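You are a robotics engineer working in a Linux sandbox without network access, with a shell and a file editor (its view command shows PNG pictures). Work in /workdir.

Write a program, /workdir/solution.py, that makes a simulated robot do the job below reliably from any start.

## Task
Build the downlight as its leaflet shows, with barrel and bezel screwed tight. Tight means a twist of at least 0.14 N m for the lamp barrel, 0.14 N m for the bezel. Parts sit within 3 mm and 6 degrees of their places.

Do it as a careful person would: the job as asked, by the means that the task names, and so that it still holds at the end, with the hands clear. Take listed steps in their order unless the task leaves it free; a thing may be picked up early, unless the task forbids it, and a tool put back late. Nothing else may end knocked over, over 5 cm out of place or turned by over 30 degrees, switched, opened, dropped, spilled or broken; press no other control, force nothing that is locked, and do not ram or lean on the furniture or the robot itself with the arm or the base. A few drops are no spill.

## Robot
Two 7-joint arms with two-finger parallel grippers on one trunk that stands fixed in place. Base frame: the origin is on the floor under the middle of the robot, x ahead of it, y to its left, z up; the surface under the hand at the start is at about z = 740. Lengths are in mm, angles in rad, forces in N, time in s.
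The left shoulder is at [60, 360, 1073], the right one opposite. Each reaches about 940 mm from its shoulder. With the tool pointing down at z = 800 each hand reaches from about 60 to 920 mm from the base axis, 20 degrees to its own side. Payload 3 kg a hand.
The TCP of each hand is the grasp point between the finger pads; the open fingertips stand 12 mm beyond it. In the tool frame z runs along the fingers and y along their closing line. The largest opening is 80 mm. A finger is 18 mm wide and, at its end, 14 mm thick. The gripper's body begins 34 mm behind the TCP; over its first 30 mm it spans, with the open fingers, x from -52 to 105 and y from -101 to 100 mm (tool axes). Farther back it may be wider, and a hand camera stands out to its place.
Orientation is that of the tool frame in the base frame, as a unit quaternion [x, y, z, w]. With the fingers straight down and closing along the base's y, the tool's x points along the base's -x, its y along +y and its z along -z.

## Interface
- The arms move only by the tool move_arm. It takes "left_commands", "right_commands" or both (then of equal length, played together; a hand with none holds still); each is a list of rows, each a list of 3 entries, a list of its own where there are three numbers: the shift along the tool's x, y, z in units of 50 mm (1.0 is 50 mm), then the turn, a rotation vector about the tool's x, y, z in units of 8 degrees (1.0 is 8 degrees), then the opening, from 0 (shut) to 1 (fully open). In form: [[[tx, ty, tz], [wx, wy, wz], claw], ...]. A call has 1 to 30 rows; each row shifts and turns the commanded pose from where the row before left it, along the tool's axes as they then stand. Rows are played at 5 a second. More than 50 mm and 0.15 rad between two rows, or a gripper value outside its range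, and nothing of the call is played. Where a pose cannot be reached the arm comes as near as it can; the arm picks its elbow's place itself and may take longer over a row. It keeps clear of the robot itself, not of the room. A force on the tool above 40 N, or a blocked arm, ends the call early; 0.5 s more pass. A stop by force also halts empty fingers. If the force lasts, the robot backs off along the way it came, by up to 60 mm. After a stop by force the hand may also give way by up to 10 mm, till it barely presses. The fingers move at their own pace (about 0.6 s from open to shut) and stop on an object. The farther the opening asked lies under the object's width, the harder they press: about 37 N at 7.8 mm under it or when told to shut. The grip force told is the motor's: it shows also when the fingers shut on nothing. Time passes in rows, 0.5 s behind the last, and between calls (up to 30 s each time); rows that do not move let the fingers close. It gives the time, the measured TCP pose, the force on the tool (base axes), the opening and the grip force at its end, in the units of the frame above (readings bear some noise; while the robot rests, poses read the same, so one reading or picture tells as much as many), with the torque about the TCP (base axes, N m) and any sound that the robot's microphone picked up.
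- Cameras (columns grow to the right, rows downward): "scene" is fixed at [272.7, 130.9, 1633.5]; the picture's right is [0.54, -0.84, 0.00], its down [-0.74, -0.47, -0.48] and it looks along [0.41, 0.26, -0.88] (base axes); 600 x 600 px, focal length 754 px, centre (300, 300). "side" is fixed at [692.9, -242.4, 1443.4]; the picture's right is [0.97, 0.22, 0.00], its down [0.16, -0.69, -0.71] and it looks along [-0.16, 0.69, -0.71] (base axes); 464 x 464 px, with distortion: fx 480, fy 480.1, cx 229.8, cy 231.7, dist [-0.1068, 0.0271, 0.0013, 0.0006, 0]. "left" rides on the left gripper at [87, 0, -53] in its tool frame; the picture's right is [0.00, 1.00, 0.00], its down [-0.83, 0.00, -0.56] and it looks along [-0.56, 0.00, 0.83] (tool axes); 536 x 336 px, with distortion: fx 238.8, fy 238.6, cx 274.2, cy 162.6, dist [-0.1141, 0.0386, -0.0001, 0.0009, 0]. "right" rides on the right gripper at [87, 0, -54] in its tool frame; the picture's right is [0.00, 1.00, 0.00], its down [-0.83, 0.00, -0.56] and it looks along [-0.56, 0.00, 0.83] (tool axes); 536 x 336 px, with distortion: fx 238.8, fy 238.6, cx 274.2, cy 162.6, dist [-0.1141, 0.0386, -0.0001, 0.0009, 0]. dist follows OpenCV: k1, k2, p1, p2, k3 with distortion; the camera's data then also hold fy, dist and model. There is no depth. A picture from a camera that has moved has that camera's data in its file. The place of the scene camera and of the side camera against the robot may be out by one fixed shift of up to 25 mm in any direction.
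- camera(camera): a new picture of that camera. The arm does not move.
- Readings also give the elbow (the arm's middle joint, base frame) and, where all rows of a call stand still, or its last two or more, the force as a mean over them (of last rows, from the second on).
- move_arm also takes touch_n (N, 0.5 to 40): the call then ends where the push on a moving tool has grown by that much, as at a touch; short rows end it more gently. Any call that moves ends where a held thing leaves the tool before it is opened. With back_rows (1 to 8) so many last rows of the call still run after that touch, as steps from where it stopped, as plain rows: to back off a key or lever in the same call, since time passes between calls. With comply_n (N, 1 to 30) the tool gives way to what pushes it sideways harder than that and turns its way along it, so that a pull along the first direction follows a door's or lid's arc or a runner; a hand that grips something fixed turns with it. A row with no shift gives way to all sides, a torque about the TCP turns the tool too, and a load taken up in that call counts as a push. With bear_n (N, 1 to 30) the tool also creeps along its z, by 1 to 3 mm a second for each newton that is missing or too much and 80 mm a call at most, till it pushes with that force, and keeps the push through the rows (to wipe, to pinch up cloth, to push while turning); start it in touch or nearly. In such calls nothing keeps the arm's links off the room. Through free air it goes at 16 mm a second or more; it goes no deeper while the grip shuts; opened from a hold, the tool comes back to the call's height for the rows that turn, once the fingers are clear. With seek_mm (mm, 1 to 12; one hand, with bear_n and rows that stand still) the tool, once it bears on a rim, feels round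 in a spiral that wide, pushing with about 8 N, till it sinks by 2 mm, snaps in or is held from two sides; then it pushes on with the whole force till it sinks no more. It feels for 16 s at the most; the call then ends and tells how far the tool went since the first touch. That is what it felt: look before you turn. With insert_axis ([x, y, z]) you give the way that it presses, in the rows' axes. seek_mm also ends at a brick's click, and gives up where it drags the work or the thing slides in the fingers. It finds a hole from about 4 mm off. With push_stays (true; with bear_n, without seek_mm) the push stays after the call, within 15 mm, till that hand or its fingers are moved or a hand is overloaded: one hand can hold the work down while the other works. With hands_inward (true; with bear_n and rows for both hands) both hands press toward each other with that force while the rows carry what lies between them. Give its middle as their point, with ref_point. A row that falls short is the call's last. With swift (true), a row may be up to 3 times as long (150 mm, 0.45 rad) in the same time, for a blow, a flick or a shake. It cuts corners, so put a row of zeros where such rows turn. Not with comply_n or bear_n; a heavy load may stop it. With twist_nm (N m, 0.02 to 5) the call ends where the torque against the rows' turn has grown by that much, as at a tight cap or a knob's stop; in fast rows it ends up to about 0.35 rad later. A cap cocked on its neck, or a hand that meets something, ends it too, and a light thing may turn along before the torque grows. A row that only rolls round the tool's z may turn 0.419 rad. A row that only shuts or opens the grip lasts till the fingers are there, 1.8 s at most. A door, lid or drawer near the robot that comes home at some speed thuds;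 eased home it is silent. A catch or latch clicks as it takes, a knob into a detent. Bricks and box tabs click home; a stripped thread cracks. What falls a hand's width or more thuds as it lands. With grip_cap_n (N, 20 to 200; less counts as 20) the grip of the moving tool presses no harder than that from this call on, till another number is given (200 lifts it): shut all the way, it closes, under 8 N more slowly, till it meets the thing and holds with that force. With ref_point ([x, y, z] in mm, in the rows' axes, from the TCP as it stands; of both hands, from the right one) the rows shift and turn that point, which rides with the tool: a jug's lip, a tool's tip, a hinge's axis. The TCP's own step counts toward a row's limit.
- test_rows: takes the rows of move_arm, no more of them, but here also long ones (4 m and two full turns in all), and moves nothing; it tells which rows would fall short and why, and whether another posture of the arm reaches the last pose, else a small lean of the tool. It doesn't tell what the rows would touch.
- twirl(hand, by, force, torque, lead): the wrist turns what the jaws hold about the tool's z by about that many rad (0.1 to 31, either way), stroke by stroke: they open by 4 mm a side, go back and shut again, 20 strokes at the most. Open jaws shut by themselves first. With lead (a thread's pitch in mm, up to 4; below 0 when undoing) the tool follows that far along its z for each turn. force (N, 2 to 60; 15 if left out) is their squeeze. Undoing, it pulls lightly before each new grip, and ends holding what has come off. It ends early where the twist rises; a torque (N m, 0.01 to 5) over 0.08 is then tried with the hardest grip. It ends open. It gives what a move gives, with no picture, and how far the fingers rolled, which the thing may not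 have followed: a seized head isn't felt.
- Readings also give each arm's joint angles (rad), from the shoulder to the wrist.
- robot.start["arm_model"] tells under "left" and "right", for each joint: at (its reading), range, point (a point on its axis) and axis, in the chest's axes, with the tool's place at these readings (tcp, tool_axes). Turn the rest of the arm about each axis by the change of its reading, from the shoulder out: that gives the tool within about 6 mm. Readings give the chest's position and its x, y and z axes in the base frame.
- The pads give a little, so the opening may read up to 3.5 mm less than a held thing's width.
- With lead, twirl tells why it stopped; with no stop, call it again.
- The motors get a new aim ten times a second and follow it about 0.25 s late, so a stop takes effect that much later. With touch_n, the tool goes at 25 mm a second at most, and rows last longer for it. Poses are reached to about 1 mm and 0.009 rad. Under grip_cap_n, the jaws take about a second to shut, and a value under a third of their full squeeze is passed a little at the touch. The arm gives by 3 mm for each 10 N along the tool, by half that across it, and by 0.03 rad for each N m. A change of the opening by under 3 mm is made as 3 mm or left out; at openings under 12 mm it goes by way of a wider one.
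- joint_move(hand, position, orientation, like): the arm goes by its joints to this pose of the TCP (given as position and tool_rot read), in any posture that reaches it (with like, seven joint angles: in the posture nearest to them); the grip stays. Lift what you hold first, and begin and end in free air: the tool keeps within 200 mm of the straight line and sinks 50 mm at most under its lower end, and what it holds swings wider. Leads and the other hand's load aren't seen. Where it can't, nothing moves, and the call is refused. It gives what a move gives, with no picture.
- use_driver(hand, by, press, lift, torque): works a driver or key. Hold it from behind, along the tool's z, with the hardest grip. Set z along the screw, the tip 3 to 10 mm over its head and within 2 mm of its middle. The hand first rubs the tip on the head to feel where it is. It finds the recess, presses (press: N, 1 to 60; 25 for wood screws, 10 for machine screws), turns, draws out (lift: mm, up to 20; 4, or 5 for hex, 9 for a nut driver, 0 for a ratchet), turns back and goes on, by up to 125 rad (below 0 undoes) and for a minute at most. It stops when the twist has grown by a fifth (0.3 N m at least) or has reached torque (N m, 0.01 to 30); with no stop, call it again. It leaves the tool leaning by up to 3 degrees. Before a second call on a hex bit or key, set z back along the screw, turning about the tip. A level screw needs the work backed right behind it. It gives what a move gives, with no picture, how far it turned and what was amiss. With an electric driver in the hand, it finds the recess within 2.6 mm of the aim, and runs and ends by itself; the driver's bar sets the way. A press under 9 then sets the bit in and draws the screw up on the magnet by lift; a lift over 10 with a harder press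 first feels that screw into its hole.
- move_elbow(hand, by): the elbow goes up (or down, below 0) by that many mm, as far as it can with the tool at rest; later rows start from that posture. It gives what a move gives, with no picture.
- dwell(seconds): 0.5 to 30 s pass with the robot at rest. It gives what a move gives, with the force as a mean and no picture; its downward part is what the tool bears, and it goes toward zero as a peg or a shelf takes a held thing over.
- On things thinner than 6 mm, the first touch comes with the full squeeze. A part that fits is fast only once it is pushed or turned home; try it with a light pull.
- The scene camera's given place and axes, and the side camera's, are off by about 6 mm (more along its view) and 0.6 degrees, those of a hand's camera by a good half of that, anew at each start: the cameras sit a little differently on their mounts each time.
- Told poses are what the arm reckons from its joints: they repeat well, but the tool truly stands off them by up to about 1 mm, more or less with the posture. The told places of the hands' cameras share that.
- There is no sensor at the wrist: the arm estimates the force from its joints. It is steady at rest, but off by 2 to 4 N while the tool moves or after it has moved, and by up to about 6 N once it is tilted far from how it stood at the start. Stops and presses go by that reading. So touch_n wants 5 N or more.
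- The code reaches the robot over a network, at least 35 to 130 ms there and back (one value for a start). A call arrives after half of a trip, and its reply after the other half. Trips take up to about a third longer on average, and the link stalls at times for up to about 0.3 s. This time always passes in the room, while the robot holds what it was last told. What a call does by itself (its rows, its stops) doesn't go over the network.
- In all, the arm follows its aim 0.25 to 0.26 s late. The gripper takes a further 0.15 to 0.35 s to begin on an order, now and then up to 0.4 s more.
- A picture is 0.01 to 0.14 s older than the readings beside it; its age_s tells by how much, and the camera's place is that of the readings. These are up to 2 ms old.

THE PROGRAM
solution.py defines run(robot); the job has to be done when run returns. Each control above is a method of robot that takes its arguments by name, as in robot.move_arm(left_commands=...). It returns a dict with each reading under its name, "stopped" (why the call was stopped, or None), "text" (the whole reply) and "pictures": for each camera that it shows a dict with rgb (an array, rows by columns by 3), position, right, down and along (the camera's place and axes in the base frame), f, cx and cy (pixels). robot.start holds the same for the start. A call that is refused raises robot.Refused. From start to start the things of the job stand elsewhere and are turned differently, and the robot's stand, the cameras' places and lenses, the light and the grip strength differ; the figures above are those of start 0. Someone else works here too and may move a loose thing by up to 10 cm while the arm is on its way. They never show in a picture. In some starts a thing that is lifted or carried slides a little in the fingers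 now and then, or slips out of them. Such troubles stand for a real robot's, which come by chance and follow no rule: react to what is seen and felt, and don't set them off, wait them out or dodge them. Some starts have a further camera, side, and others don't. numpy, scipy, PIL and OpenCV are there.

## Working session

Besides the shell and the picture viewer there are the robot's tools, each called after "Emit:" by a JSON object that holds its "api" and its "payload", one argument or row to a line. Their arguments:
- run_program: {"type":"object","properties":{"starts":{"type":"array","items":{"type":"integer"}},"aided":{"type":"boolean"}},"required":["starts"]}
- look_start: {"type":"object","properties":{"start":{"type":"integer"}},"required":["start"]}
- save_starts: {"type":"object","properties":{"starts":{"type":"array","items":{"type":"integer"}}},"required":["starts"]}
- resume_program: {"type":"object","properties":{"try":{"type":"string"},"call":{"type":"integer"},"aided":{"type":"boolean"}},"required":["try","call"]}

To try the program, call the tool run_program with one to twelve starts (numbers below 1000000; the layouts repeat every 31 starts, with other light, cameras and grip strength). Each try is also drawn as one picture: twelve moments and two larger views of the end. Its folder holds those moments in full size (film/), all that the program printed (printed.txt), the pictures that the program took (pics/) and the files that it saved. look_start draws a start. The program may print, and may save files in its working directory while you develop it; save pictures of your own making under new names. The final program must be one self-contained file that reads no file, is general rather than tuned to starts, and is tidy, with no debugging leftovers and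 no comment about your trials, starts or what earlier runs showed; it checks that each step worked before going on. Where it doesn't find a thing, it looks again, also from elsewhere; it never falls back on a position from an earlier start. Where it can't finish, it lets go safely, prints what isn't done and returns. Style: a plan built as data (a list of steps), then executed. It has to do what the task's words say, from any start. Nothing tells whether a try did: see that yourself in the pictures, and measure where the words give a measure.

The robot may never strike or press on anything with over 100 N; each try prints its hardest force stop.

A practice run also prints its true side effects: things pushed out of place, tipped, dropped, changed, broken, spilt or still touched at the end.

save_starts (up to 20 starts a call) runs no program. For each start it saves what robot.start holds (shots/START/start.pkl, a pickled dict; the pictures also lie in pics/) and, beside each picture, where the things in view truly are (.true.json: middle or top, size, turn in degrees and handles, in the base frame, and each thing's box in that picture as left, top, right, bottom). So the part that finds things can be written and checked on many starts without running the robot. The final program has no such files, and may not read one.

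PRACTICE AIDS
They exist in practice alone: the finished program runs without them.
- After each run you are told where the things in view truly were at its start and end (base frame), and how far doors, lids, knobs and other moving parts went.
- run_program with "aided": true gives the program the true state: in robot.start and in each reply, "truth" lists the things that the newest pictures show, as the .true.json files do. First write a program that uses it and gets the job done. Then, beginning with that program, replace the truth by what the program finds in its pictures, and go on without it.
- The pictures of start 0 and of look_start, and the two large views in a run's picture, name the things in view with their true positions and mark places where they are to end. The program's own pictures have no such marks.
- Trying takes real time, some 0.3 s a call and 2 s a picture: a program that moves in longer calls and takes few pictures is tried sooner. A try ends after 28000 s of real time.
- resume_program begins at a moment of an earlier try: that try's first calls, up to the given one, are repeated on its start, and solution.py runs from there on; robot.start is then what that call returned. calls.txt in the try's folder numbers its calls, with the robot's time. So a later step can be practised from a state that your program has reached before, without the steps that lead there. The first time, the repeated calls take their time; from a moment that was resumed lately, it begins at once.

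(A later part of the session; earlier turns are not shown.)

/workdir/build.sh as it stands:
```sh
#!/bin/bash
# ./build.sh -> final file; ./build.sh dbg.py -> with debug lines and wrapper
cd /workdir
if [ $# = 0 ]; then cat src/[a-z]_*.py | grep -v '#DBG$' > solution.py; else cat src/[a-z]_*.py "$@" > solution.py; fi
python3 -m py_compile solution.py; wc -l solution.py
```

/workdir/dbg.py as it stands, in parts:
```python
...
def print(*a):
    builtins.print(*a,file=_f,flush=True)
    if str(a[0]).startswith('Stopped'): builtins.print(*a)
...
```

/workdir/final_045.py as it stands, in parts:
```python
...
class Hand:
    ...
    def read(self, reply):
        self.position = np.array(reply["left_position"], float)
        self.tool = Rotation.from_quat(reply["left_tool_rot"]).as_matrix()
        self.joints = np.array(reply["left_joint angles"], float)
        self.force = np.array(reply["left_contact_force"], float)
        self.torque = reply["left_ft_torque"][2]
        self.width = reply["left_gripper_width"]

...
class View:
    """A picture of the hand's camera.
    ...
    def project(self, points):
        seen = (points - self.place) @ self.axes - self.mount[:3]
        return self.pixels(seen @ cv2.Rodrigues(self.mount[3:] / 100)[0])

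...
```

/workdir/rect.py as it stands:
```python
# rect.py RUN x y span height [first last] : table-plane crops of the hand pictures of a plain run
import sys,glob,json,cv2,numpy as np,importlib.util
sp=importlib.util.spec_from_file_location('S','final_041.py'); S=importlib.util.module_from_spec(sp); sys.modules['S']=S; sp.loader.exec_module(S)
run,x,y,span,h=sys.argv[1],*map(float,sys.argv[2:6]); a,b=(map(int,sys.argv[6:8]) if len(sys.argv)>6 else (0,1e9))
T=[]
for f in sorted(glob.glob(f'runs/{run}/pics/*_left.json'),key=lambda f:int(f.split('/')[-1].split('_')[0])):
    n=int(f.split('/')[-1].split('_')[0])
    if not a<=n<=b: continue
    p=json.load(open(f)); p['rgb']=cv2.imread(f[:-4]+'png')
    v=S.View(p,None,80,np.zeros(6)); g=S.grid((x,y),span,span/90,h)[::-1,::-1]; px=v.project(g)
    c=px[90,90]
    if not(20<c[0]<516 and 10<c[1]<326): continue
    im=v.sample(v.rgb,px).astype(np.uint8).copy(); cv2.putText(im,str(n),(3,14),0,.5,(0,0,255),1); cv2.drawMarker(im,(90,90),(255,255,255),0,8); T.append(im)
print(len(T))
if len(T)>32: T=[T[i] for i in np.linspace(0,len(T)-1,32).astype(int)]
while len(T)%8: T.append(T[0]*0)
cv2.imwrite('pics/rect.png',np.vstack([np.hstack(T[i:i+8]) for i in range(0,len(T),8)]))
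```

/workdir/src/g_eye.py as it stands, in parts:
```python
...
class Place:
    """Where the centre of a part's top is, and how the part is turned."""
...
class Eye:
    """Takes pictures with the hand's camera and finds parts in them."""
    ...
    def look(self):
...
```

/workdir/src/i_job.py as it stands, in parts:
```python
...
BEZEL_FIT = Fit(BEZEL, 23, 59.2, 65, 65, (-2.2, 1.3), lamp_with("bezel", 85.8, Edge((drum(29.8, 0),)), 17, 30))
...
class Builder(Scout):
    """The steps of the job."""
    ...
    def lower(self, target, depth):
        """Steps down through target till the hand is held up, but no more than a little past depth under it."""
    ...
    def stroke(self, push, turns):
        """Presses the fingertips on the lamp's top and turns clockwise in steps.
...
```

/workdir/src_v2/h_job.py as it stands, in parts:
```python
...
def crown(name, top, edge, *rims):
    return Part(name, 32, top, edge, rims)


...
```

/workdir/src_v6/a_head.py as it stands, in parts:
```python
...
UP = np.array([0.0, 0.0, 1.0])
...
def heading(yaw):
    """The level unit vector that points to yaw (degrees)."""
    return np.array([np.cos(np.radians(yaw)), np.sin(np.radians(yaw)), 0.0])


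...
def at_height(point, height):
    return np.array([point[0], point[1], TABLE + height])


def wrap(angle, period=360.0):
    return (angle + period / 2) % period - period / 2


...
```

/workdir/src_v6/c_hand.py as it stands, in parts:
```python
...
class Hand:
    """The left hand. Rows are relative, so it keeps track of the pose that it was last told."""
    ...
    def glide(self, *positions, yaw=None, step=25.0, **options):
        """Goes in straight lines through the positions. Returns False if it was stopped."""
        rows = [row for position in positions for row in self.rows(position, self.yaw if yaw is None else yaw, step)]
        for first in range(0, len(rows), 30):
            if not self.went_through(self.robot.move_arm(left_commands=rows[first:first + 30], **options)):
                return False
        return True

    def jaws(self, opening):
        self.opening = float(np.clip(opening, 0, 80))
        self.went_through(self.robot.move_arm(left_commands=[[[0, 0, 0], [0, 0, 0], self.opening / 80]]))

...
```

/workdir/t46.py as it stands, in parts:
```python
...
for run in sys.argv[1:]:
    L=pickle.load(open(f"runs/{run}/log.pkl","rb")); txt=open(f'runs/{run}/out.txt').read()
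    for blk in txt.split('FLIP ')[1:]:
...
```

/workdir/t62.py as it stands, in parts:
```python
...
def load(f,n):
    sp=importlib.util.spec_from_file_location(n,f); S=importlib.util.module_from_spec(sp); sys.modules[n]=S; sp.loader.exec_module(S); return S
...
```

View /workdir/runs/046_start130/film.png

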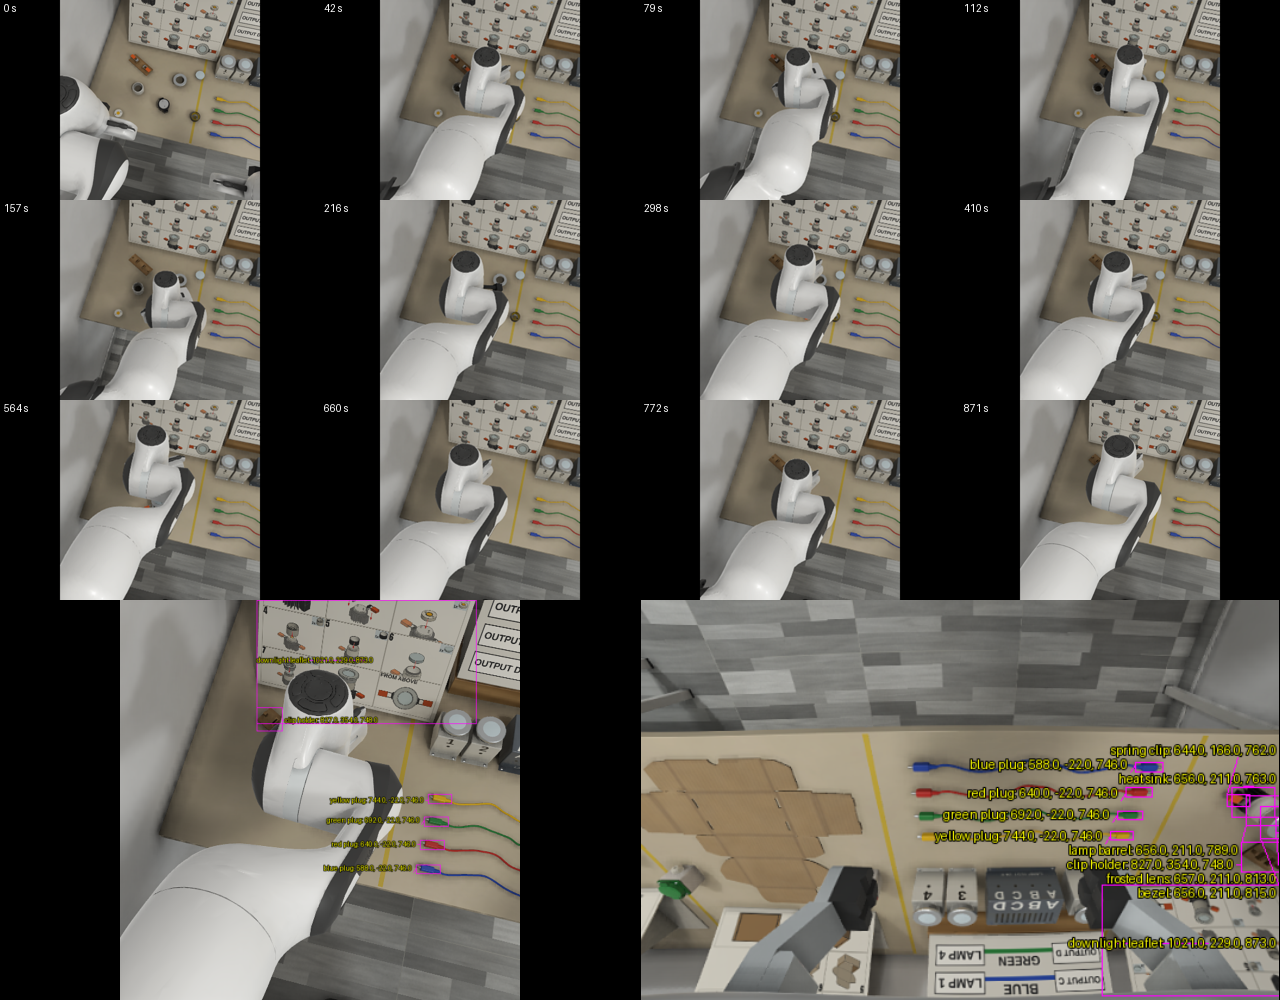

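```bash
cd /workdir && python3 - <<'EOF'
L=[l.split() for l in open('runs/046_start130/calls.txt') if l[0].isdigit()]
prev=0;out=[]
for l in L:
    n=int(l[0]);t=float(l[1])
    if n>=560: out.append(f"{n}:{l[3][0]}{t-prev:.1f}"+(" ".join(l[4:]) if len(l)>4 else ""))
    prev=t
print(" ".join(out))
EOF
python3 rect.py 046_start130 656 211 80 85 560 900; cat dbg.py
```

```text
560:j1.6 561:c0.0 562:m1.5 563:m0.9 564:m0.8 565:m1.3 566:m1.5 567:m1.5 568:m1.3 569:m1.0 570:m0.9 571:j1.6 572:j1.7 573:j1.6 574:c0.0 575:m1.5 576:m0.9 577:m0.8 578:m1.3 579:m1.4 580:m1.3 581:m1.4 582:m0.9 583:m1.0 584:j1.6 585:j1.6 586:j1.6 587:c0.1 588:m1.4 589:m0.9 590:m0.8 591:m1.3 592:m1.4 593:m1.3 594:m1.4 595:m1.2 596:m0.9 597:j1.6 598:j1.6 599:j1.6 600:c0.1 601:m1.4 602:m0.9 603:m0.8 604:m1.3 605:m1.4 606:m1.5 607:m1.3 608:m1.0 609:m0.9 610:j1.6 611:j1.6 612:j1.7 613:c0.0 614:m1.4 615:m1.0 616:m0.7 617:m1.4 618:m1.4 619:m1.3 620:m1.4 621:m0.9 622:m1.0 623:j1.6 624:j1.6 625:j1.6 626:c0.1 627:m1.4 628:m0.9 629:m0.8 630:m1.3 631:m1.5 632:m1.4 633:m1.3 634:m1.0 635:m0.9 636:j1.6 637:j1.7 638:j1.6 639:c0.0 640:m1.5 641:m0.9 642:m0.8 643:m1.3 644:m1.4 645:m1.3 646:m1.4 647:m1.0 648:m0.9 649:j1.6 650:j1.6 651:j1.6 652:c0.1 653:m1.4 654:m1.0 655:m0.7 656:m1.5 657:m1.3 658:m1.4 659:m1.4 660:m1.1 661:m1.0 662:j1.6 663:j1.6 664:j1.6 665:c0.0 666:m1.4 667:m1.0 668:m0.8 669:m1.3 670:m1.4 671:m1.3 672:m1.4 673:m1.1 674:m1.0 675:j1.6 676:j1.6 677:j1.6 678:c0.1 679:m1.3 680:m1.0 681:m0.7 682:m1.4 683:m1.4 684:m1.4 685:m1.4 686:m0.9 687:m1.0 688:j1.6 689:j1.6 690:j1.6 691:c0.1 692:m1.4 693:m0.9 694:m0.8 695:m1.4 696:m1.3 697:m1.4 698:m1.3 699:m1.0 700:m0.9 701:j1.7 702:j1.6 703:j1.5 704:c0.1 705:m1.4 706:m1.0 707:m0.7 708:m1.4 709:m1.4 710:m1.3 711:m1.4 712:m1.1 713:m1.0 714:j1.6 715:j1.6 716:j1.6 717:c0.0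 718:m1.6 719:m1.0 720:m0.7 721:m1.6 722:m1.4 723:m1.3 724:m1.4 725:m1.1 726:m1.0 727:j1.6 728:j1.6 729:j1.6 730:c0.0 731:m1.5 732:m0.9 733:m0.8 734:m1.3 735:m1.4 736:m1.4 737:m1.3 738:m1.0 739:m0.9 740:j1.6 741:j1.7 742:j1.6 743:c0.0 744:m1.5 745:m0.9 746:m0.9 747:m1.3 748:m1.5 749:m1.5 750:m1.3 751:m1.0 752:m0.9 753:j1.6 754:j1.6 755:j1.6 756:c0.1 757:m1.4 758:m1.0 759:m0.7 760:m1.4 761:m1.3 762:m1.4 763:m1.3 764:m1.0 765:m0.9 766:j1.6 767:j1.6 768:j1.7 769:c0.0 770:m1.4 771:m1.0 772:m0.7 773:m1.4 774:m1.3 775:m1.4 776:m1.4 777:m1.1 778:m1.0 779:j1.6 780:j1.6 781:j1.6 782:c0.0 783:m1.4 784:m1.0 785:m0.7 786:m1.4 787:m1.0 788:m1.0 789:j1.5 790:c0.1 791:m1.5 792:m1.0 793:m0.7 794:m1.3 795:m1.4 796:m1.4 797:m1.3 798:m1.0 799:m0.9 800:j1.6 801:j1.6 802:j1.7 803:c0.0 804:m1.0
27


import pickle, time, builtins, traceback
_f=open("out.txt","w"); _log=[]; _calls=[]; _n=[0]
np.set_printoptions(suppress=True,precision=2,linewidth=220,legacy='1.25')
def print(*a):
    builtins.print(*a,file=_f,flush=True)
    if str(a[0]).startswith('Stopped'): builtins.print(*a)
class _Spy:
    def __init__(s,r): s._r=r; s.start=r.start; s.Refused=r.Refused; s.last={}
    def __getattr__(s,name):
        def call(**k):
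            r=getattr(s._r,name)(**k); _n[0]+=1
            if r.get('stopped'): print('      STOP',name,r['stopped'],r['text'][:160].replace('\n',' '))
            if 'left_position' in r: s.last=r
            _calls.append((name,k,{a:b for a,b in r.items() if a not in('pictures','truth','text')}))
            if name=='camera':
                p=dict(r['pictures'][k['camera']]); p['rgb']=cv2.imencode('.png',p['rgb'])[1]
                _log.append(dict(call=_n[0],pic=p,truth=r.get('truth'),pos=s.last.get('left_position'),rot=s.last.get('left_tool_rot'),opening=s.last.get('left_gripper_width')))
                print('     pic',len(_log)-1,'call',_n[0],*[(t['name'].split()[-1],*map(int,t['centre']),int(t['yaw']),t['tilt']) for t in r.get('truth') or [] if t['name']=='heat sink' or (t['name']=='spring clip' and t['tilt']>1) or (t['centre'][2]>(757 if 'clip' in t['name'] else 764.5) and t['name'].split()[-1] in('clip','module','barrel','reflector','lens','bezel'))])
            return r
        return call
_run=run
def run(robot):
    try: _run(_Spy(robot))
    except Exception: print('Stopped CRASH',traceback.format_exc())
    pickle.dump(_log,open('log.pkl','wb')); pickle.dump(({a:b for a,b in robot.start.items() if a!='pictures'},_calls),open('calls.pkl','wb'))
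```

View /workdir/pics/rect.png

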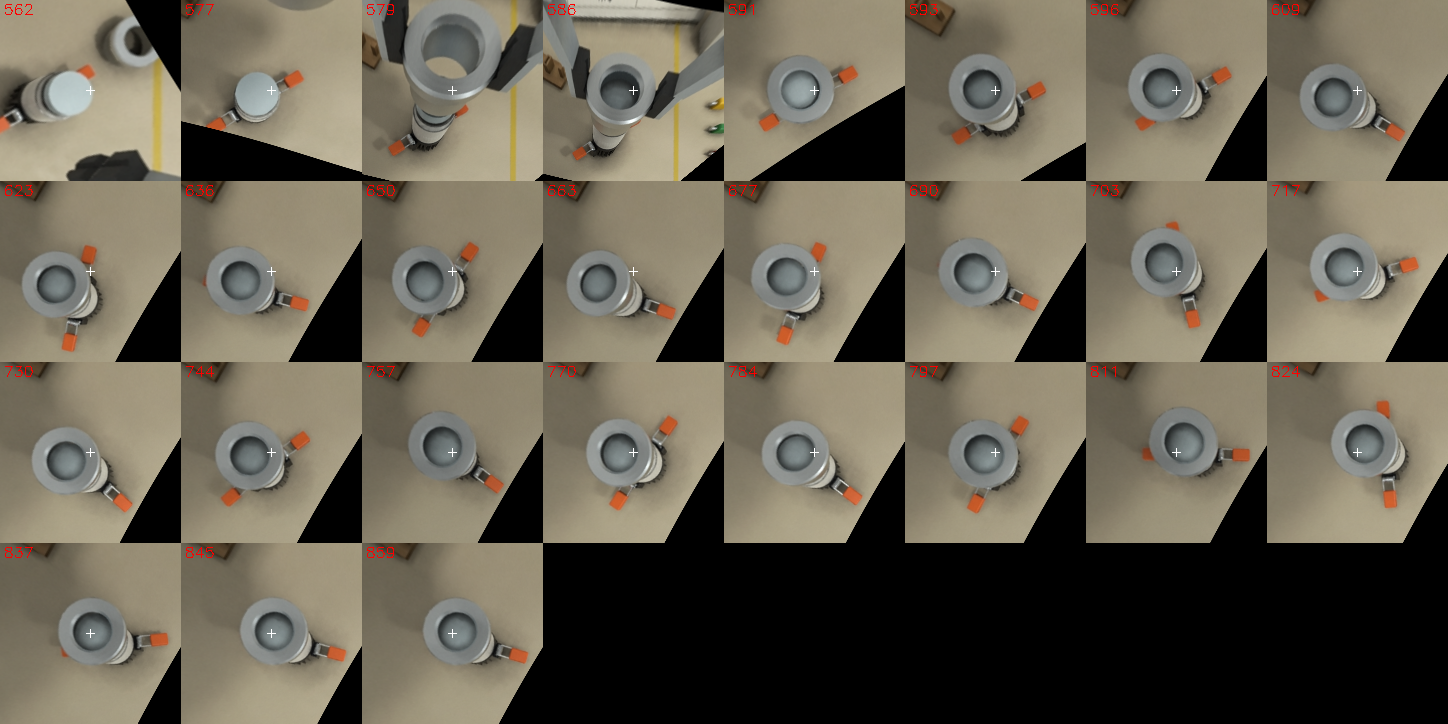

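```bash
cd /workdir && python3 - <<'EOF'
L=[l.split() for l in open('runs/046_start130/calls.txt') if l[0].isdigit()]
prev=0;out=[]
for l in L:
    n=int(l[0]);t=float(l[1])
    if 495<=n<562: out.append(f"{n}:{l[3][0]}{t-prev:.1f}")
    prev=t
print(" ".join(out))
EOF
cat > exp_stuck.py <<'EOF'


def run(robot):
    b = Builder.__new__(Builder)
    b.hand = hand = Hand(robot)
    hand.opening = hand.width
    b.eye, b.creep = Eye(hand), np.zeros(3)

    def truth(say):
        b.eye.look()
        T = {t["name"]: t for t in _log[-1]["truth"]}
        builtins.print(say, *[(n[:5], T[n]["centre"], T[n]["yaw"], T[n]["tilt"]) for n in ("heat sink", "lamp barrel", "frosted lens", "bezel") if n in T])
        return T

    T = truth("first")
    builtins.print(T["bezel"], hand.position, hand.yaw)
    b.crown = BEZEL_FIT.crown
    hand.jaws(36)
    yaw = hand.yaw
    for push, turns in ((11, [30] * 4), (11, [30] * 4), (6, [-30] * 4), (6, [30] * 4), (11, [30] * 4), (11, [30] * 4)):
        b.lamp = Place(at_height(T["heat sink"]["centre"], b.crown.top))
        hand.glide(b.lamp.top + 60 * UP, yaw=yaw + min(0, sum(turns)))
        b.stroke(push, turns)
        hand.glide(b.lamp.top + 85 * UP + 15 * heading(yaw), yaw=yaw)
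        T = truth(f"{push} {sum(turns)} top {b.crown.top:.2f}")
EOF
./build.sh exp_stuck.py dbg.py
```

```text
495:c0.0 496:m1.0 497:m1.2 498:j2.5 499:j1.9 500:c0.0 501:j1.0 502:c0.1 503:m2.3 504:j1.9 505:c0.1 506:m1.2 507:c0.0 508:m1.4 509:m1.3 510:j1.7 511:c0.1 512:j1.5 513:j1.6 514:j1.4 515:c0.1 516:m2.8 517:j2.0 518:j1.3 519:c0.0 520:m2.0 521:c0.0 522:m0.8 523:m2.2 524:m1.2 525:m1.8 526:c0.1 527:m1.1 528:m1.6 529:j1.3 530:c0.1 531:j1.2 532:c0.0 533:m1.4 534:m0.8 535:m0.8 536:m0.7 537:m0.8 538:m0.9 539:c0.0 540:m1.3 541:m1.1 542:j1.9 543:c0.1 544:j1.0 545:c0.1 546:m1.2 547:j1.7 548:c0.0 549:m1.4 550:m1.0 551:m0.7 552:m1.4 553:m1.4 554:m1.3 555:m1.4 556:m1.1 557:m1.0 558:j1.6 559:j1.6 560:j1.6 561:c0.0
1742 solution.py
```

Emit:
{"api": "resume_program", "payload": {
  "try": "046_start130",
  "call": 548,
  "aided": true
}}

```text
start 130: the program ran to its end; ended at 658 s after 74 calls; force stops 0; side effects: none; picture: runs/047_start130/film.png
truly, at the start (base frame, mm): heat sink middle [659.0, 207.0, 763.0], turned 32.0 degrees; led module middle [583.0, 387.0, 744.0], turned -53.0 degrees; spring clip middle [807.0, 320.0, 754.0], turned -120.0 degrees; spring clip middle [845.0, 386.0, 754.0], turned 60.0 degrees; reflector middle [642.0, 67.0, 750.0], turned 177.0 degrees; frosted lens middle [835.0, 81.0, 746.0], turned -151.0 degrees; lamp barrel middle [707.0, 332.0, 757.0], turned -127.0 degrees; bezel middle [788.0, 164.0, 750.0], turned 170.0 degrees; blue plug middle [588.0, -22.0, 746.0], turned 90.0 degrees; red plug middle [640.0, -22.0, 746.0], turned 90.0 degrees; green plug middle [692.0, -22.0, 746.0], turned 90.0 degrees
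truly, at the end (base frame, mm): heat sink middle [662.0, 225.0, 763.0], turned -166.0 degrees; led module middle [662.0, 225.0, 784.0], turned -165.0 degrees; spring clip middle [617.0, 214.0, 762.0], turned -166.0 degrees; spring clip middle [707.0, 236.0, 762.0], turned 14.0 degrees; reflector middle [662.0, 225.0, 800.0], turned 70.0 degrees; frosted lens middle [663.0, 225.0, 813.0], turned 100.0 degrees; lamp barrel middle [662.0, 225.0, 789.0], turned 33.0 degrees; bezel middle [662.0, 225.0, 814.0], turned 33.0 degrees; clip holder middle [827.0, 354.0, 748.0], turned -120.0 degrees; green plug middle [692.0, -22.0, 746.0], turned 90.0 degrees; red plug middle [640.0, -22.0, 746.0], turned 90.0 degrees; yellow plug middle [744.0, -22.0, 746.0], turned 90.0 degrees; blue plug middle [588.0, -22.0, 746.0], turned 90.0 degrees; downlight leaflet middle [1021.0, 229.0, 873.0], turned -91.0 degrees
first ('heat ', [659.0, 224.0, 763.0], -59.0, 0) ('lamp ', [659.0, 224.0, 789.0], 141.0, 0) ('frost', [658.0, 225.0, 813.0], -151.0, 0) ('bezel', [657.0, 226.0, 816.0], 178.0, 3)
{'name': 'bezel', 'centre': [657.0, 226.0, 816.0], 'size': [60.0, 60.0, 21.0], 'yaw': 178.0, 'tilt': 3, 'foot_top_z': [804.0, 829.0]} [664.5 238.9 910.9] 59.90210775721184
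11 120 top 86.90 ('heat ', [657.0, 228.0, 763.0], -124.0, 0) ('lamp ', [657.0, 228.0, 789.0], 76.0, 0) ('frost', [658.0, 229.0, 813.0], 143.0, 0) ('bezel', [660.0, 229.0, 816.0], 73.0, 3)
11 120 top 86.80 ('heat ', [663.0, 225.0, 763.0], 153.0, 0) ('lamp ', [663.0, 225.0, 789.0], -8.0, 0) ('frost', [664.0, 224.0, 813.0], 58.0, 0) ('bezel', [664.0, 223.0, 816.0], -19.0, 1)
6 -120 top 85.40 ('heat ', [663.0, 226.0, 763.0], -161.0, 0) ('lamp ', [663.0, 226.0, 789.0], 39.0, 0) ('frost', [664.0, 226.0, 813.0], 105.0, 0) ('bezel', [663.0, 226.0, 815.0], 30.0, 0)
6 120 top 85.10 ('heat ', [664.0, 226.0, 763.0], -164.0, 0) ('lamp ', [664.0, 226.0, 789.0], 36.0, 0) ('frost', [664.0, 225.0, 813.0], 102.0, 0) ('bezel', [664.0, 226.0, 815.0], -89.0, 0)
11 120 top 84.40 ('heat ', [663.0, 225.0, 763.0], -165.0, 0) ('lamp ', [663.0, 225.0, 789.0], 35.0, 0) ('frost', [664.0, 225.0, 813.0], 101.0, 0) ('bezel', [663.0, 225.0, 814.0], 152.0, 0)
11 120 top 84.00 ('heat ', [662.0, 225.0, 763.0], -166.0, 0) ('lamp ', [662.0, 225.0, 789.0], 33.0, 0) ('frost', [663.0, 225.0, 813.0], 100.0, 0) ('bezel', [662.0, 225.0, 814.0], 33.0, 0)
```

```bash
cd /workdir && cat > exp_stuck.py <<'EOF'


def run(robot):
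    b = Builder.__new__(Builder)
    b.hand = hand = Hand(robot)
    hand.opening = hand.width
    b.eye, b.creep = Eye(hand), np.zeros(3)
    yaw = hand.yaw
    T = {}

    def truth(say):
        if T:
            hand.glide(at_height(T["heat sink"]["centre"], 170) + 15 * heading(yaw), yaw=yaw)
        b.eye.look()
        old = dict(T)
        T.update({t["name"]: t for t in _log[-1]["truth"]})
        off = np.subtract(T["bezel"]["centre"], T["heat sink"]["centre"])
        turn = [wrap(T[n]["yaw"] - old[n]["yaw"]) for n in ("heat sink", "bezel")] if old else [0, 0]
        builtins.print(say, off, T["bezel"]["tilt"], "turns", *turn, end=" | ")
        return np.hypot(*off[:2]) < 1.2 and T["bezel"]["tilt"] == 0, turn

    def stroke(push, turns):
        b.lamp = Place(at_height(T["bezel"]["centre"], b.crown.top))
        hand.glide(b.lamp.top + 60 * UP, yaw=yaw + min(0, sum(turns)))
        b.stroke(push, turns)
        return truth(f"{push}/{sum(turns)} {b.crown.top:.1f}")

    truth("first")
    for n, (d, m) in enumerate([(0, 2.5), (90, 2.5), (180, 2.5), (270, 2.5), (45, 3), (135, 3), (225, 2), (315, 2), (0, 3.5), (90, 3.5)]):
        builtins.print("\n", d, m, end=": ")
        hand.jaws(78)
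        c = np.array(T["bezel"]["centre"], float)
        hand.glide(c + 60 * UP, yaw=yaw)
        hand.glide(c + 12.5 * UP - (hand.position - hand.aim))
        hand.jaws(0)
        hand.glide(hand.aim + 15 * UP, step=5)
        target = at_height(T["heat sink"]["centre"], 88) + m * heading(d)
        hand.glide(target + 10 * UP)
        b.lower(target, 0)
        hand.jaws(72)
        hand.glide(hand.aim + 40 * UP)
        hand.jaws(36)
        b.crown = BEZEL_FIT.crown
        if truth("set")[0]:
            continue
        ok, turn = stroke(11, [30] * 4)
        for k in range(5):
            if ok: break
            ok, turn = stroke(6, [-30] * 4)
        if ok and k == 0:
            stroke(6, [-30] * 4); stroke(6, [-30] * 4)
EOF
./build.sh exp_stuck.py dbg.py
```

```text
1768 solution.py
```

Emit:
{"api": "resume_program", "payload": {
  "try": "046_start130",
  "call": 548,
  "aided": true
}}

```text
start 130: the program ran to its end; ended at 736 s after 179 calls; force stops 0; side effects: none; picture: runs/048_start130/film.png
truly, at the start (base frame, mm): heat sink middle [659.0, 207.0, 763.0], turned 32.0 degrees; led module middle [583.0, 387.0, 744.0], turned -53.0 degrees; spring clip middle [807.0, 320.0, 754.0], turned -120.0 degrees; spring clip middle [845.0, 386.0, 754.0], turned 60.0 degrees; reflector middle [642.0, 67.0, 750.0], turned 177.0 degrees; frosted lens middle [835.0, 81.0, 746.0], turned -151.0 degrees; lamp barrel middle [707.0, 332.0, 757.0], turned -127.0 degrees; bezel middle [788.0, 164.0, 750.0], turned 170.0 degrees; blue plug middle [588.0, -22.0, 746.0], turned 90.0 degrees; red plug middle [640.0, -22.0, 746.0], turned 90.0 degrees; green plug middle [692.0, -22.0, 746.0], turned 90.0 degrees
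truly, at the end (base frame, mm): heat sink middle [662.0, 231.0, 763.0], turned -58.0 degrees; spring clip middle [686.0, 192.0, 762.0], turned -58.0 degrees; spring clip middle [637.0, 271.0, 762.0], turned 122.0 degrees; frosted lens middle [662.0, 231.0, 813.0], turned -148.0 degrees; lamp barrel middle [662.0, 231.0, 789.0], turned 141.0 degrees; bezel middle [662.0, 231.0, 815.0], turned 180.0 degrees; clip holder middle [827.0, 354.0, 748.0], turned -120.0 degrees; green plug middle [692.0, -22.0, 746.0], turned 90.0 degrees; red plug middle [640.0, -22.0, 746.0], turned 90.0 degrees; yellow plug middle [744.0, -22.0, 746.0], turned 90.0 degrees; blue plug middle [588.0, -22.0, 746.0], turned 90.0 degrees; downlight leaflet middle [1021.0, 229.0, 873.0], turned -91.0 degrees
first [-2.  2. 53.] 3 turns 0 0 | 
 0 2.5: set [ 0.  0. 52.] 0 turns 0.0 1.0 | 
 90 2.5: set [ 0.  0. 52.] 0 turns 1.0 0.0 | 
 180 2.5: set [ 0.  0. 52.] 0 turns 0.0 0.0 | 
 270 2.5: set [ 0.  0. 52.] 0 turns 0.0 0.0 | 
 45 3: set [ 0.  0. 52.] 0 turns 0.0 1.0 | 
 135 3: set [ 0.  0. 52.] 0 turns 0.0 0.0 | 
 225 2: set [ 0.  0. 52.] 0 turns 0.0 0.0 | 
 315 2: set [ 0.  0. 52.] 0 turns 0.0 0.0 | 
 0 3.5: set [ 0.  0. 52.] 0 turns 0.0 0.0 | 
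 90 3.5: set [ 0.  0. 52.] 0 turns 0.0 0.0 |
```

```bash
cd /workdir && grep -v '^     pic' runs/048_start130/out.txt | head -40; python3 - <<'EOF'
import pickle,numpy as np
s,c=pickle.load(open('runs/048_start130/calls.pkl','rb'))
for n,k,r in c[:45]:
    print(n, r.get('left_position'), r.get('left_contact_force'), r.get('left_gripper_width'), r.get('sound') or '', r.get('stopped') or '')
print(r.keys())
EOF
```

```text
       -2.2 [0.2 0.5 2.6] [ 0.4 -0.1 -2.7]
       -1.0 [0.2 0.2 1.3] [ 0.4 -0.5 -2.5]
       0.2 [0.3 0.1 0. ] [ 0.   0.2 -1.9]
       1.4 [ 0.4  0.1 -0.2] [ 0.3 -0.5 -0.2]
       2.6 [ 0.5  0.  -0.3] [ 0.6 -0.5  2.8]
       -2.2 [0.3 0.3 3. ] [ 1.3 -0.1 -1.9]
       -1.0 [0.2 0.4 1.1] [ 0.4  0.  -2.4]
       0.2 [0.3 0.1 0.4] [ 0.6  0.3 -2.8]
       1.4 [ 0.5  0.2 -0.9] [ 0.7 -0.1 -1.1]
       2.6 [ 0.7  0.1 -1. ] [ 1.1 -0.6  1.1]
       -2.2 [0.3 0.3 2.2] [ 0.2 -0.4 -1.9]
       -1.0 [0.4 0.4 0.4] [ 0.1 -1.6 -2.8]
       0.2 [ 0.4  0.3 -0.3] [ 0.3 -1.9 -2.7]
       1.4 [ 0.5  0.3 -0.4] [-0.3 -1.8  1.2]
       2.6 [ 0.5  0.3 -0.4] [-0.8 -1.5  4.2]
       -2.2 [-0.4  0.4  2.7] [ 1.   0.5 -1.9]
       -1.0 [-0.3  0.1  1.6] [ 1.1  0.2 -1.9]
       0.2 [-0.1  0.3  0.7] [ 0.9 -0.1 -1.9]
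       1.4 [-0.2  0.2 -0.7] [ 0.6  0.4 -0.7]
       2.6 [-0.2  0.2 -0.8] [0.3 0.5 1.8]
       -2.2 [-0.02 -0.32  2.  ] [ 1.8 -0.1 -2.9]
       -1.0 [0.28 0.28 1.2 ] [ 2.2  0.8 -2.5]
       0.2 [ 0.18  0.28 -0.7 ] [ 1.8  1.3 -2.3]
       1.4 [ 0.18  0.28 -0.9 ] [ 1.8  1.1 -0.9]
       2.6 [ 0.18  0.28 -0.9 ] [1.3 1.5 2.3]
       -2.2 [-0.38  0.38  2.6 ] [ 1.  -1.1 -2.7]
       -1.0 [-0.78  0.18  2.  ] [ 1.5 -1.1 -2.3]
       0.2 [-0.08  0.38 -0.4 ] [ 1.3 -1.2 -1.9]
       1.4 [-0.08  0.38 -0.7 ] [ 1.2 -1.1 -1.2]
       2.6 [-0.08  0.28 -0.7 ] [ 0.6 -0.9  2.5]
       -2.2 [-0.19 -0.09  1.8 ] [ 0.9 -0.1 -2.6]
       -1.0 [0.11 0.01 0.3 ] [ 0.6 -0.1 -1. ]
       0.2 [0.21 0.01 0.3 ] [ 0.4 -0.4 -0.2]
       1.4 [0.41 0.01 0.2 ] [-1.   0.5  5.2]
       -2.2 [0.29 0.81 2.1 ] [ 1.3 -0.9 -2.3]
       -1.0 [-0.01  0.11  0.7 ] [ 0.9 -0.9 -1.7]
       0.2 [0.09 0.21 0.  ] [ 1.  -0.9 -1.3]
       1.4 [ 0.19  0.21 -0.1 ] [ 0.6 -0.7  0.2]
       -2.2 [-0.3  0.   1.9] [ 1.2 -1.3 -2.2]
       -1.0 [-0.3  0.2  1.2] [ 1.6 -1.2 -2. ]
camera None None None  
move_arm [664.4, 238.8, 911.0] [1.5, -0.9, 0.5] 78.2  
move_arm [657.3, 226.8, 876.0] [1.0, -1.0, 0.3] 78.2  
move_arm [656.8, 225.4, 828.8] [1.0, -0.6, 1.0] 78.2  
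move_arm [657.3, 225.5, 827.8] [1.2, -0.6, -0.6] 59.2  
move_arm [657.4, 226.5, 842.9] [-0.2, -0.7, -3.3] 59.2  
move_arm [662.3, 224.2, 838.0] [0.1, -0.2, -1.6] 59.2  
move_arm [662.1, 224.4, 831.7] [0.3, -0.2, -2.1] 59.2  
move_arm [661.7, 224.5, 830.6] [0.4, -0.1, -2.7] 59.2  
move_arm [661.7, 224.2, 829.3] [0.4, -0.5, -2.5] 59.2  
move_arm [661.8, 224.1, 828.0] [0.0, 0.2, -1.9] 59.2  
move_arm [661.9, 224.1, 827.8] [0.3, -0.5, -0.2] 59.2  
move_arm [662.0, 224.0, 827.7] [0.6, -0.5, 2.8] 59.2  
move_arm [661.6, 224.2, 827.8] [0.5, -0.2, -1.5] 59.2  
move_arm [661.7, 224.1, 827.9] [0.8, -0.3, 0.6] 72.2  
move_arm [662.0, 224.3, 867.8] [1.2, -0.5, -0.7] 72.2  
move_arm [661.9, 224.2, 868.1] [0.8, -0.2, -0.2] 36.2  
move_arm [666.7, 237.2, 909.9] [0.0, -0.9, -0.6] 36.2  
camera None None None  
move_arm [666.8, 237.0, 909.8] [0.1, -0.8, -0.7] 77.8  
move_arm [663.6, 223.5, 875.3] [-0.1, 0.3, -0.3] 77.8  
move_arm [662.5, 223.4, 827.4] [1.2, -0.5, -0.6] 77.8  
move_arm [662.4, 223.5, 827.1] [1.3, -0.6, -1.1] 59.2  
move_arm [663.0, 223.0, 841.9] [0.3, 0.1, -3.8] 59.2  
move_arm [663.1, 225.7, 837.9] [0.6, -0.2, -2.1] 59.2  
move_arm [663.5, 225.7, 831.6] [1.3, 0.1, -2.5] 59.2  
move_arm [663.3, 225.8, 831.0] [1.3, -0.1, -1.9] 59.2  
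move_arm [663.2, 225.9, 829.1] [0.4, 0.0, -2.4] 59.2  
move_arm [663.3, 225.6, 828.4] [0.6, 0.3, -2.8] 59.2  
move_arm [663.5, 225.7, 827.1] [0.7, -0.1, -1.1] 59.2  
move_arm [663.7, 225.6, 827.0] [1.1, -0.6, 1.1] 59.2  
move_arm [663.3, 225.8, 827.1] [0.7, -0.1, -2.3] 59.2  
move_arm [663.3, 225.7, 827.1] [1.0, -0.3, -0.3] 72.2  
move_arm [663.2, 225.8, 867.3] [0.9, -0.4, -0.4] 72.2  
move_arm [663.7, 225.7, 867.8] [-0.3, -0.9, -0.3] 36.2  
move_arm [671.2, 236.4, 910.3] [0.5, 0.4, -0.8] 36.2  
camera None None None  
move_arm [671.2, 236.5, 910.3] [0.3, 0.6, -0.7] 78.1  
move_arm [663.3, 225.6, 874.7] [1.5, -0.3, 0.9] 78.1  
move_arm [663.6, 224.8, 828.1] [1.3, 1.1, 1.5] 78.1  
move_arm [662.9, 224.9, 827.6] [1.5, 0.2, 0.1] 59.2  
move_arm [663.6, 224.8, 842.9] [0.0, -1.2, -3.4] 59.2  
move_arm [660.8, 225.7, 838.2] [0.7, -0.9, -2.1] 59.2  
move_arm [660.7, 225.4, 832.2] [0.1, -0.7, -2.6] 59.2  
move_arm [660.8, 225.3, 830.2] [0.2, -0.4, -1.9] 59.2  
dict_keys(['stopped', 'time_s', 'left_position', 'left_tool_rot', 'left_contact_force', 'left_ft_torque', 'left_gripper_width', 'left_grasp_force', 'left_joint angles', 'left_elbow', 'right_position', 'right_tool_rot', 'right_contact_force', 'right_ft_torque', 'right_gripper_width', 'right_grasp_force', 'right_joint angles', 'right_elbow', "left joints allow a turn about the tool's z of", 'chest position', 'chest axes'])
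```

```bash
cd /workdir && cat > exp_stuck.py <<'EOF'


def run(robot):
    b = Builder.__new__(Builder)
    b.hand = hand = Hand(robot)
    hand.opening = 0
    b.eye, b.creep = Eye(hand), np.zeros(3)
    yaw = hand.yaw
    T = {}

    def truth(say):
        b.eye.look()
        T.update({t["name"]: t for t in _log[-1]["truth"]})
        builtins.print(say, "hand", hand.position, hand.force, *[(n[:5], T[n]["centre"], T[n]["tilt"], T[n]["foot_top_z"]) for n in ("heat sink", "frosted lens", "bezel") if n in T])

    builtins.print(hand.yaw, hand.pitch, hand.width)
    truth("first")
    for z in (836, 833, 831, 830, 829, 828, 827, 826, 825):
        hand.glide(np.r_[hand.aim[:2], z])
        truth(z)
EOF
./build.sh exp_stuck.py dbg.py
```

```text
1737 solution.py
```

Emit:
{"api": "resume_program", "payload": {
  "try": "046_start130",
  "call": 532,
  "aided": true
}}

```text
start 130: the program ran to its end; ended at 561 s after 19 calls; force stops 0; side effects: dl bezel is still touched; picture: runs/049_start130/film.png
truly, at the start (base frame, mm): heat sink middle [659.0, 207.0, 763.0], turned 32.0 degrees; led module middle [583.0, 387.0, 744.0], turned -53.0 degrees; spring clip middle [807.0, 320.0, 754.0], turned -120.0 degrees; spring clip middle [845.0, 386.0, 754.0], turned 60.0 degrees; reflector middle [642.0, 67.0, 750.0], turned 177.0 degrees; frosted lens middle [835.0, 81.0, 746.0], turned -151.0 degrees; lamp barrel middle [707.0, 332.0, 757.0], turned -127.0 degrees; bezel middle [788.0, 164.0, 750.0], turned 170.0 degrees; blue plug middle [588.0, -22.0, 746.0], turned 90.0 degrees; red plug middle [640.0, -22.0, 746.0], turned 90.0 degrees; green plug middle [692.0, -22.0, 746.0], turned 90.0 degrees
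truly, at the end (base frame, mm): heat sink middle [659.0, 225.0, 763.0], turned -59.0 degrees; led module middle [658.0, 226.0, 784.0], turned -59.0 degrees; spring clip middle [683.0, 186.0, 762.0], turned -58.0 degrees; spring clip middle [634.0, 265.0, 761.0], turned 121.0 degrees; reflector middle [658.0, 226.0, 801.0], turned 179.0 degrees; frosted lens middle [657.0, 226.0, 814.0], turned -151.0 degrees; lamp barrel middle [658.0, 225.0, 789.0], turned 141.0 degrees; bezel middle [658.0, 225.0, 815.0], turned 177.0 degrees; clip holder middle [827.0, 354.0, 748.0], turned -120.0 degrees; red plug middle [640.0, -22.0, 746.0], turned 90.0 degrees; green plug middle [692.0, -22.0, 746.0], turned 90.0 degrees; blue plug middle [588.0, -22.0, 746.0], turned 90.0 degrees; yellow plug middle [744.0, -22.0, 746.0], turned 90.0 degrees; downlight leaflet middle [1021.0, 229.0, 873.0], turned -91.0 degrees
-15.06050669597613 0.0 58.6
first hand [657.5 225.5 852.9] [ 0.8 -0.2 -0.5] ('heat ', [659.0, 224.0, 763.0], 0, [740.0, 786.0]) ('frost', [658.0, 225.0, 813.0], 0, [807.0, 819.0]) ('bezel', [657.0, 226.0, 841.0], 0, [830.0, 851.0])
836 hand [657.7 224.9 836.5] [-0.2 -0.5 -0.5] ('heat ', [659.0, 224.0, 763.0], 0, [740.0, 786.0]) ('frost', [658.0, 225.0, 813.0], 0, [807.0, 819.0]) ('bezel', [657.0, 225.0, 824.0], 0, [813.0, 835.0])
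833 hand [657.7 225.1 833.3] [-0.5 -0.3  0.1] ('heat ', [659.0, 224.0, 763.0], 0, [740.0, 786.0]) ('frost', [658.0, 225.0, 813.0], 0, [807.0, 819.0]) ('bezel', [657.0, 226.0, 821.0], 0, [810.0, 831.0])
831 hand [657.9 225.1 831.2] [-0.2 -0.7 -0.3] ('heat ', [659.0, 224.0, 763.0], 0, [740.0, 786.0]) ('frost', [658.0, 225.0, 813.0], 0, [807.0, 819.0]) ('bezel', [657.0, 226.0, 819.0], 0, [808.0, 829.0])
830 hand [657.7 225.2 830.1] [-0.2 -0.4  0.2] ('heat ', [659.0, 224.0, 763.0], 0, [740.0, 786.0]) ('frost', [658.0, 225.0, 813.0], 0, [807.0, 819.0]) ('bezel', [657.0, 226.0, 818.0], 0, [807.0, 828.0])
829 hand [657.6 225.  829.1] [ 0.5 -1.4 -1. ] ('heat ', [658.0, 225.0, 763.0], 0, [740.0, 786.0]) ('frost', [657.0, 226.0, 813.0], 0, [807.0, 819.0]) ('bezel', [658.0, 225.0, 817.0], 2, [805.0, 829.0])
828 hand [657.8 224.9 828.1] [ 0.3 -1.5 -0.9] ('heat ', [659.0, 225.0, 764.0], 1, [740.0, 788.0]) ('frost', [657.0, 226.0, 814.0], 1, [807.0, 820.0]) ('bezel', [658.0, 225.0, 816.0], 1, [804.0, 827.0])
827 hand [658.1 224.8 827.9] [ 0.7 -2.1  1.1] ('heat ', [659.0, 225.0, 764.0], 1, [740.0, 787.0]) ('frost', [657.0, 226.0, 814.0], 1, [807.0, 820.0]) ('bezel', [658.0, 225.0, 816.0], 1, [804.0, 827.0])
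826 hand [658.2 225.  827.8] [ 1.3 -2.9  3.4] ('heat ', [659.0, 225.0, 764.0], 1, [740.0, 787.0]) ('frost', [657.0, 226.0, 814.0], 1, [807.0, 820.0]) ('bezel', [658.0, 225.0, 815.0], 1, [804.0, 826.0])
825 hand [658.2 225.1 827.8] [ 1.3 -3.   3.4] ('heat ', [659.0, 225.0, 764.0], 1, [740.0, 787.0]) ('frost', [657.0, 226.0, 814.0], 1, [807.0, 820.0]) ('bezel', [658.0, 225.0, 815.0], 1, [804.0, 826.0])
```

```bash
cd /workdir && cat > t64.py <<'EOF'
import sys,glob,pickle,cv2,numpy as np,importlib.util
sp=importlib.util.spec_from_file_location('S','final_045.py'); S=importlib.util.module_from_spec(sp); sys.modules['S']=S; sp.loader.exec_module(S)
out=[]
for d in sorted(glob.glob('runs/03[5-9]*')+glob.glob('runs/04[02]*')):
    try: log=pickle.load(open(d+'/log.pkl','rb'))
    except Exception: continue
    try: txt=open(d+'/out.txt').read().split('\n')
    except Exception: continue
    mount=np.zeros(6);shift=np.zeros(3);last=None
    for i,l in enumerate(txt):
        if l.startswith('mount'):
            p=l.replace(']','[').split('['); mount=np.array(p[1].split(),float); shift=np.array(p[3].split(),float)
        if l.startswith('     pic'): last=int(l.split()[1])
        if l.startswith('put ') and l.split()[1] in('bezel','lens','reflector'):
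            e=log[last]
            T={t['name']:t for t in e['truth'] or []}
            if 'lamp barrel' in T: out.append(dict(run=d,part=l.split()[1],e=e,mount=mount,shift=shift,T=T))
pickle.dump(out,open('aim.pkl','wb')); print(len(out),[sum(o['part']==p for o in out) for p in('reflector','lens','bezel')])
rows=[]
for part in ('lens','bezel'):
    ims=[]
    for o in [o for o in out if o['part']==part][::3][:6]:
        p=dict(o['e']['pic']); p['rgb']=cv2.imdecode(p['rgb'],1); v=S.View(p,None,60,o['mount']); v.place-=o['shift']
        c=S.at_height(o['T']['lamp barrel']['centre'],60); u=v.project(c).round().astype(int)
        im=cv2.getRectSubPix(p['rgb'],(84,120),(float(u[0]),float(u[1]+8)))[...,::-1]
        ims.append(cv2.resize(im,None,fx=3,fy=3,interpolation=cv2.INTER_CUBIC))
    rows.append(np.hstack(ims))
cv2.imwrite('pics/aim.png',np.vstack(rows))
EOF
python3 t64.py
```

```text
60 [20, 20, 20]
```

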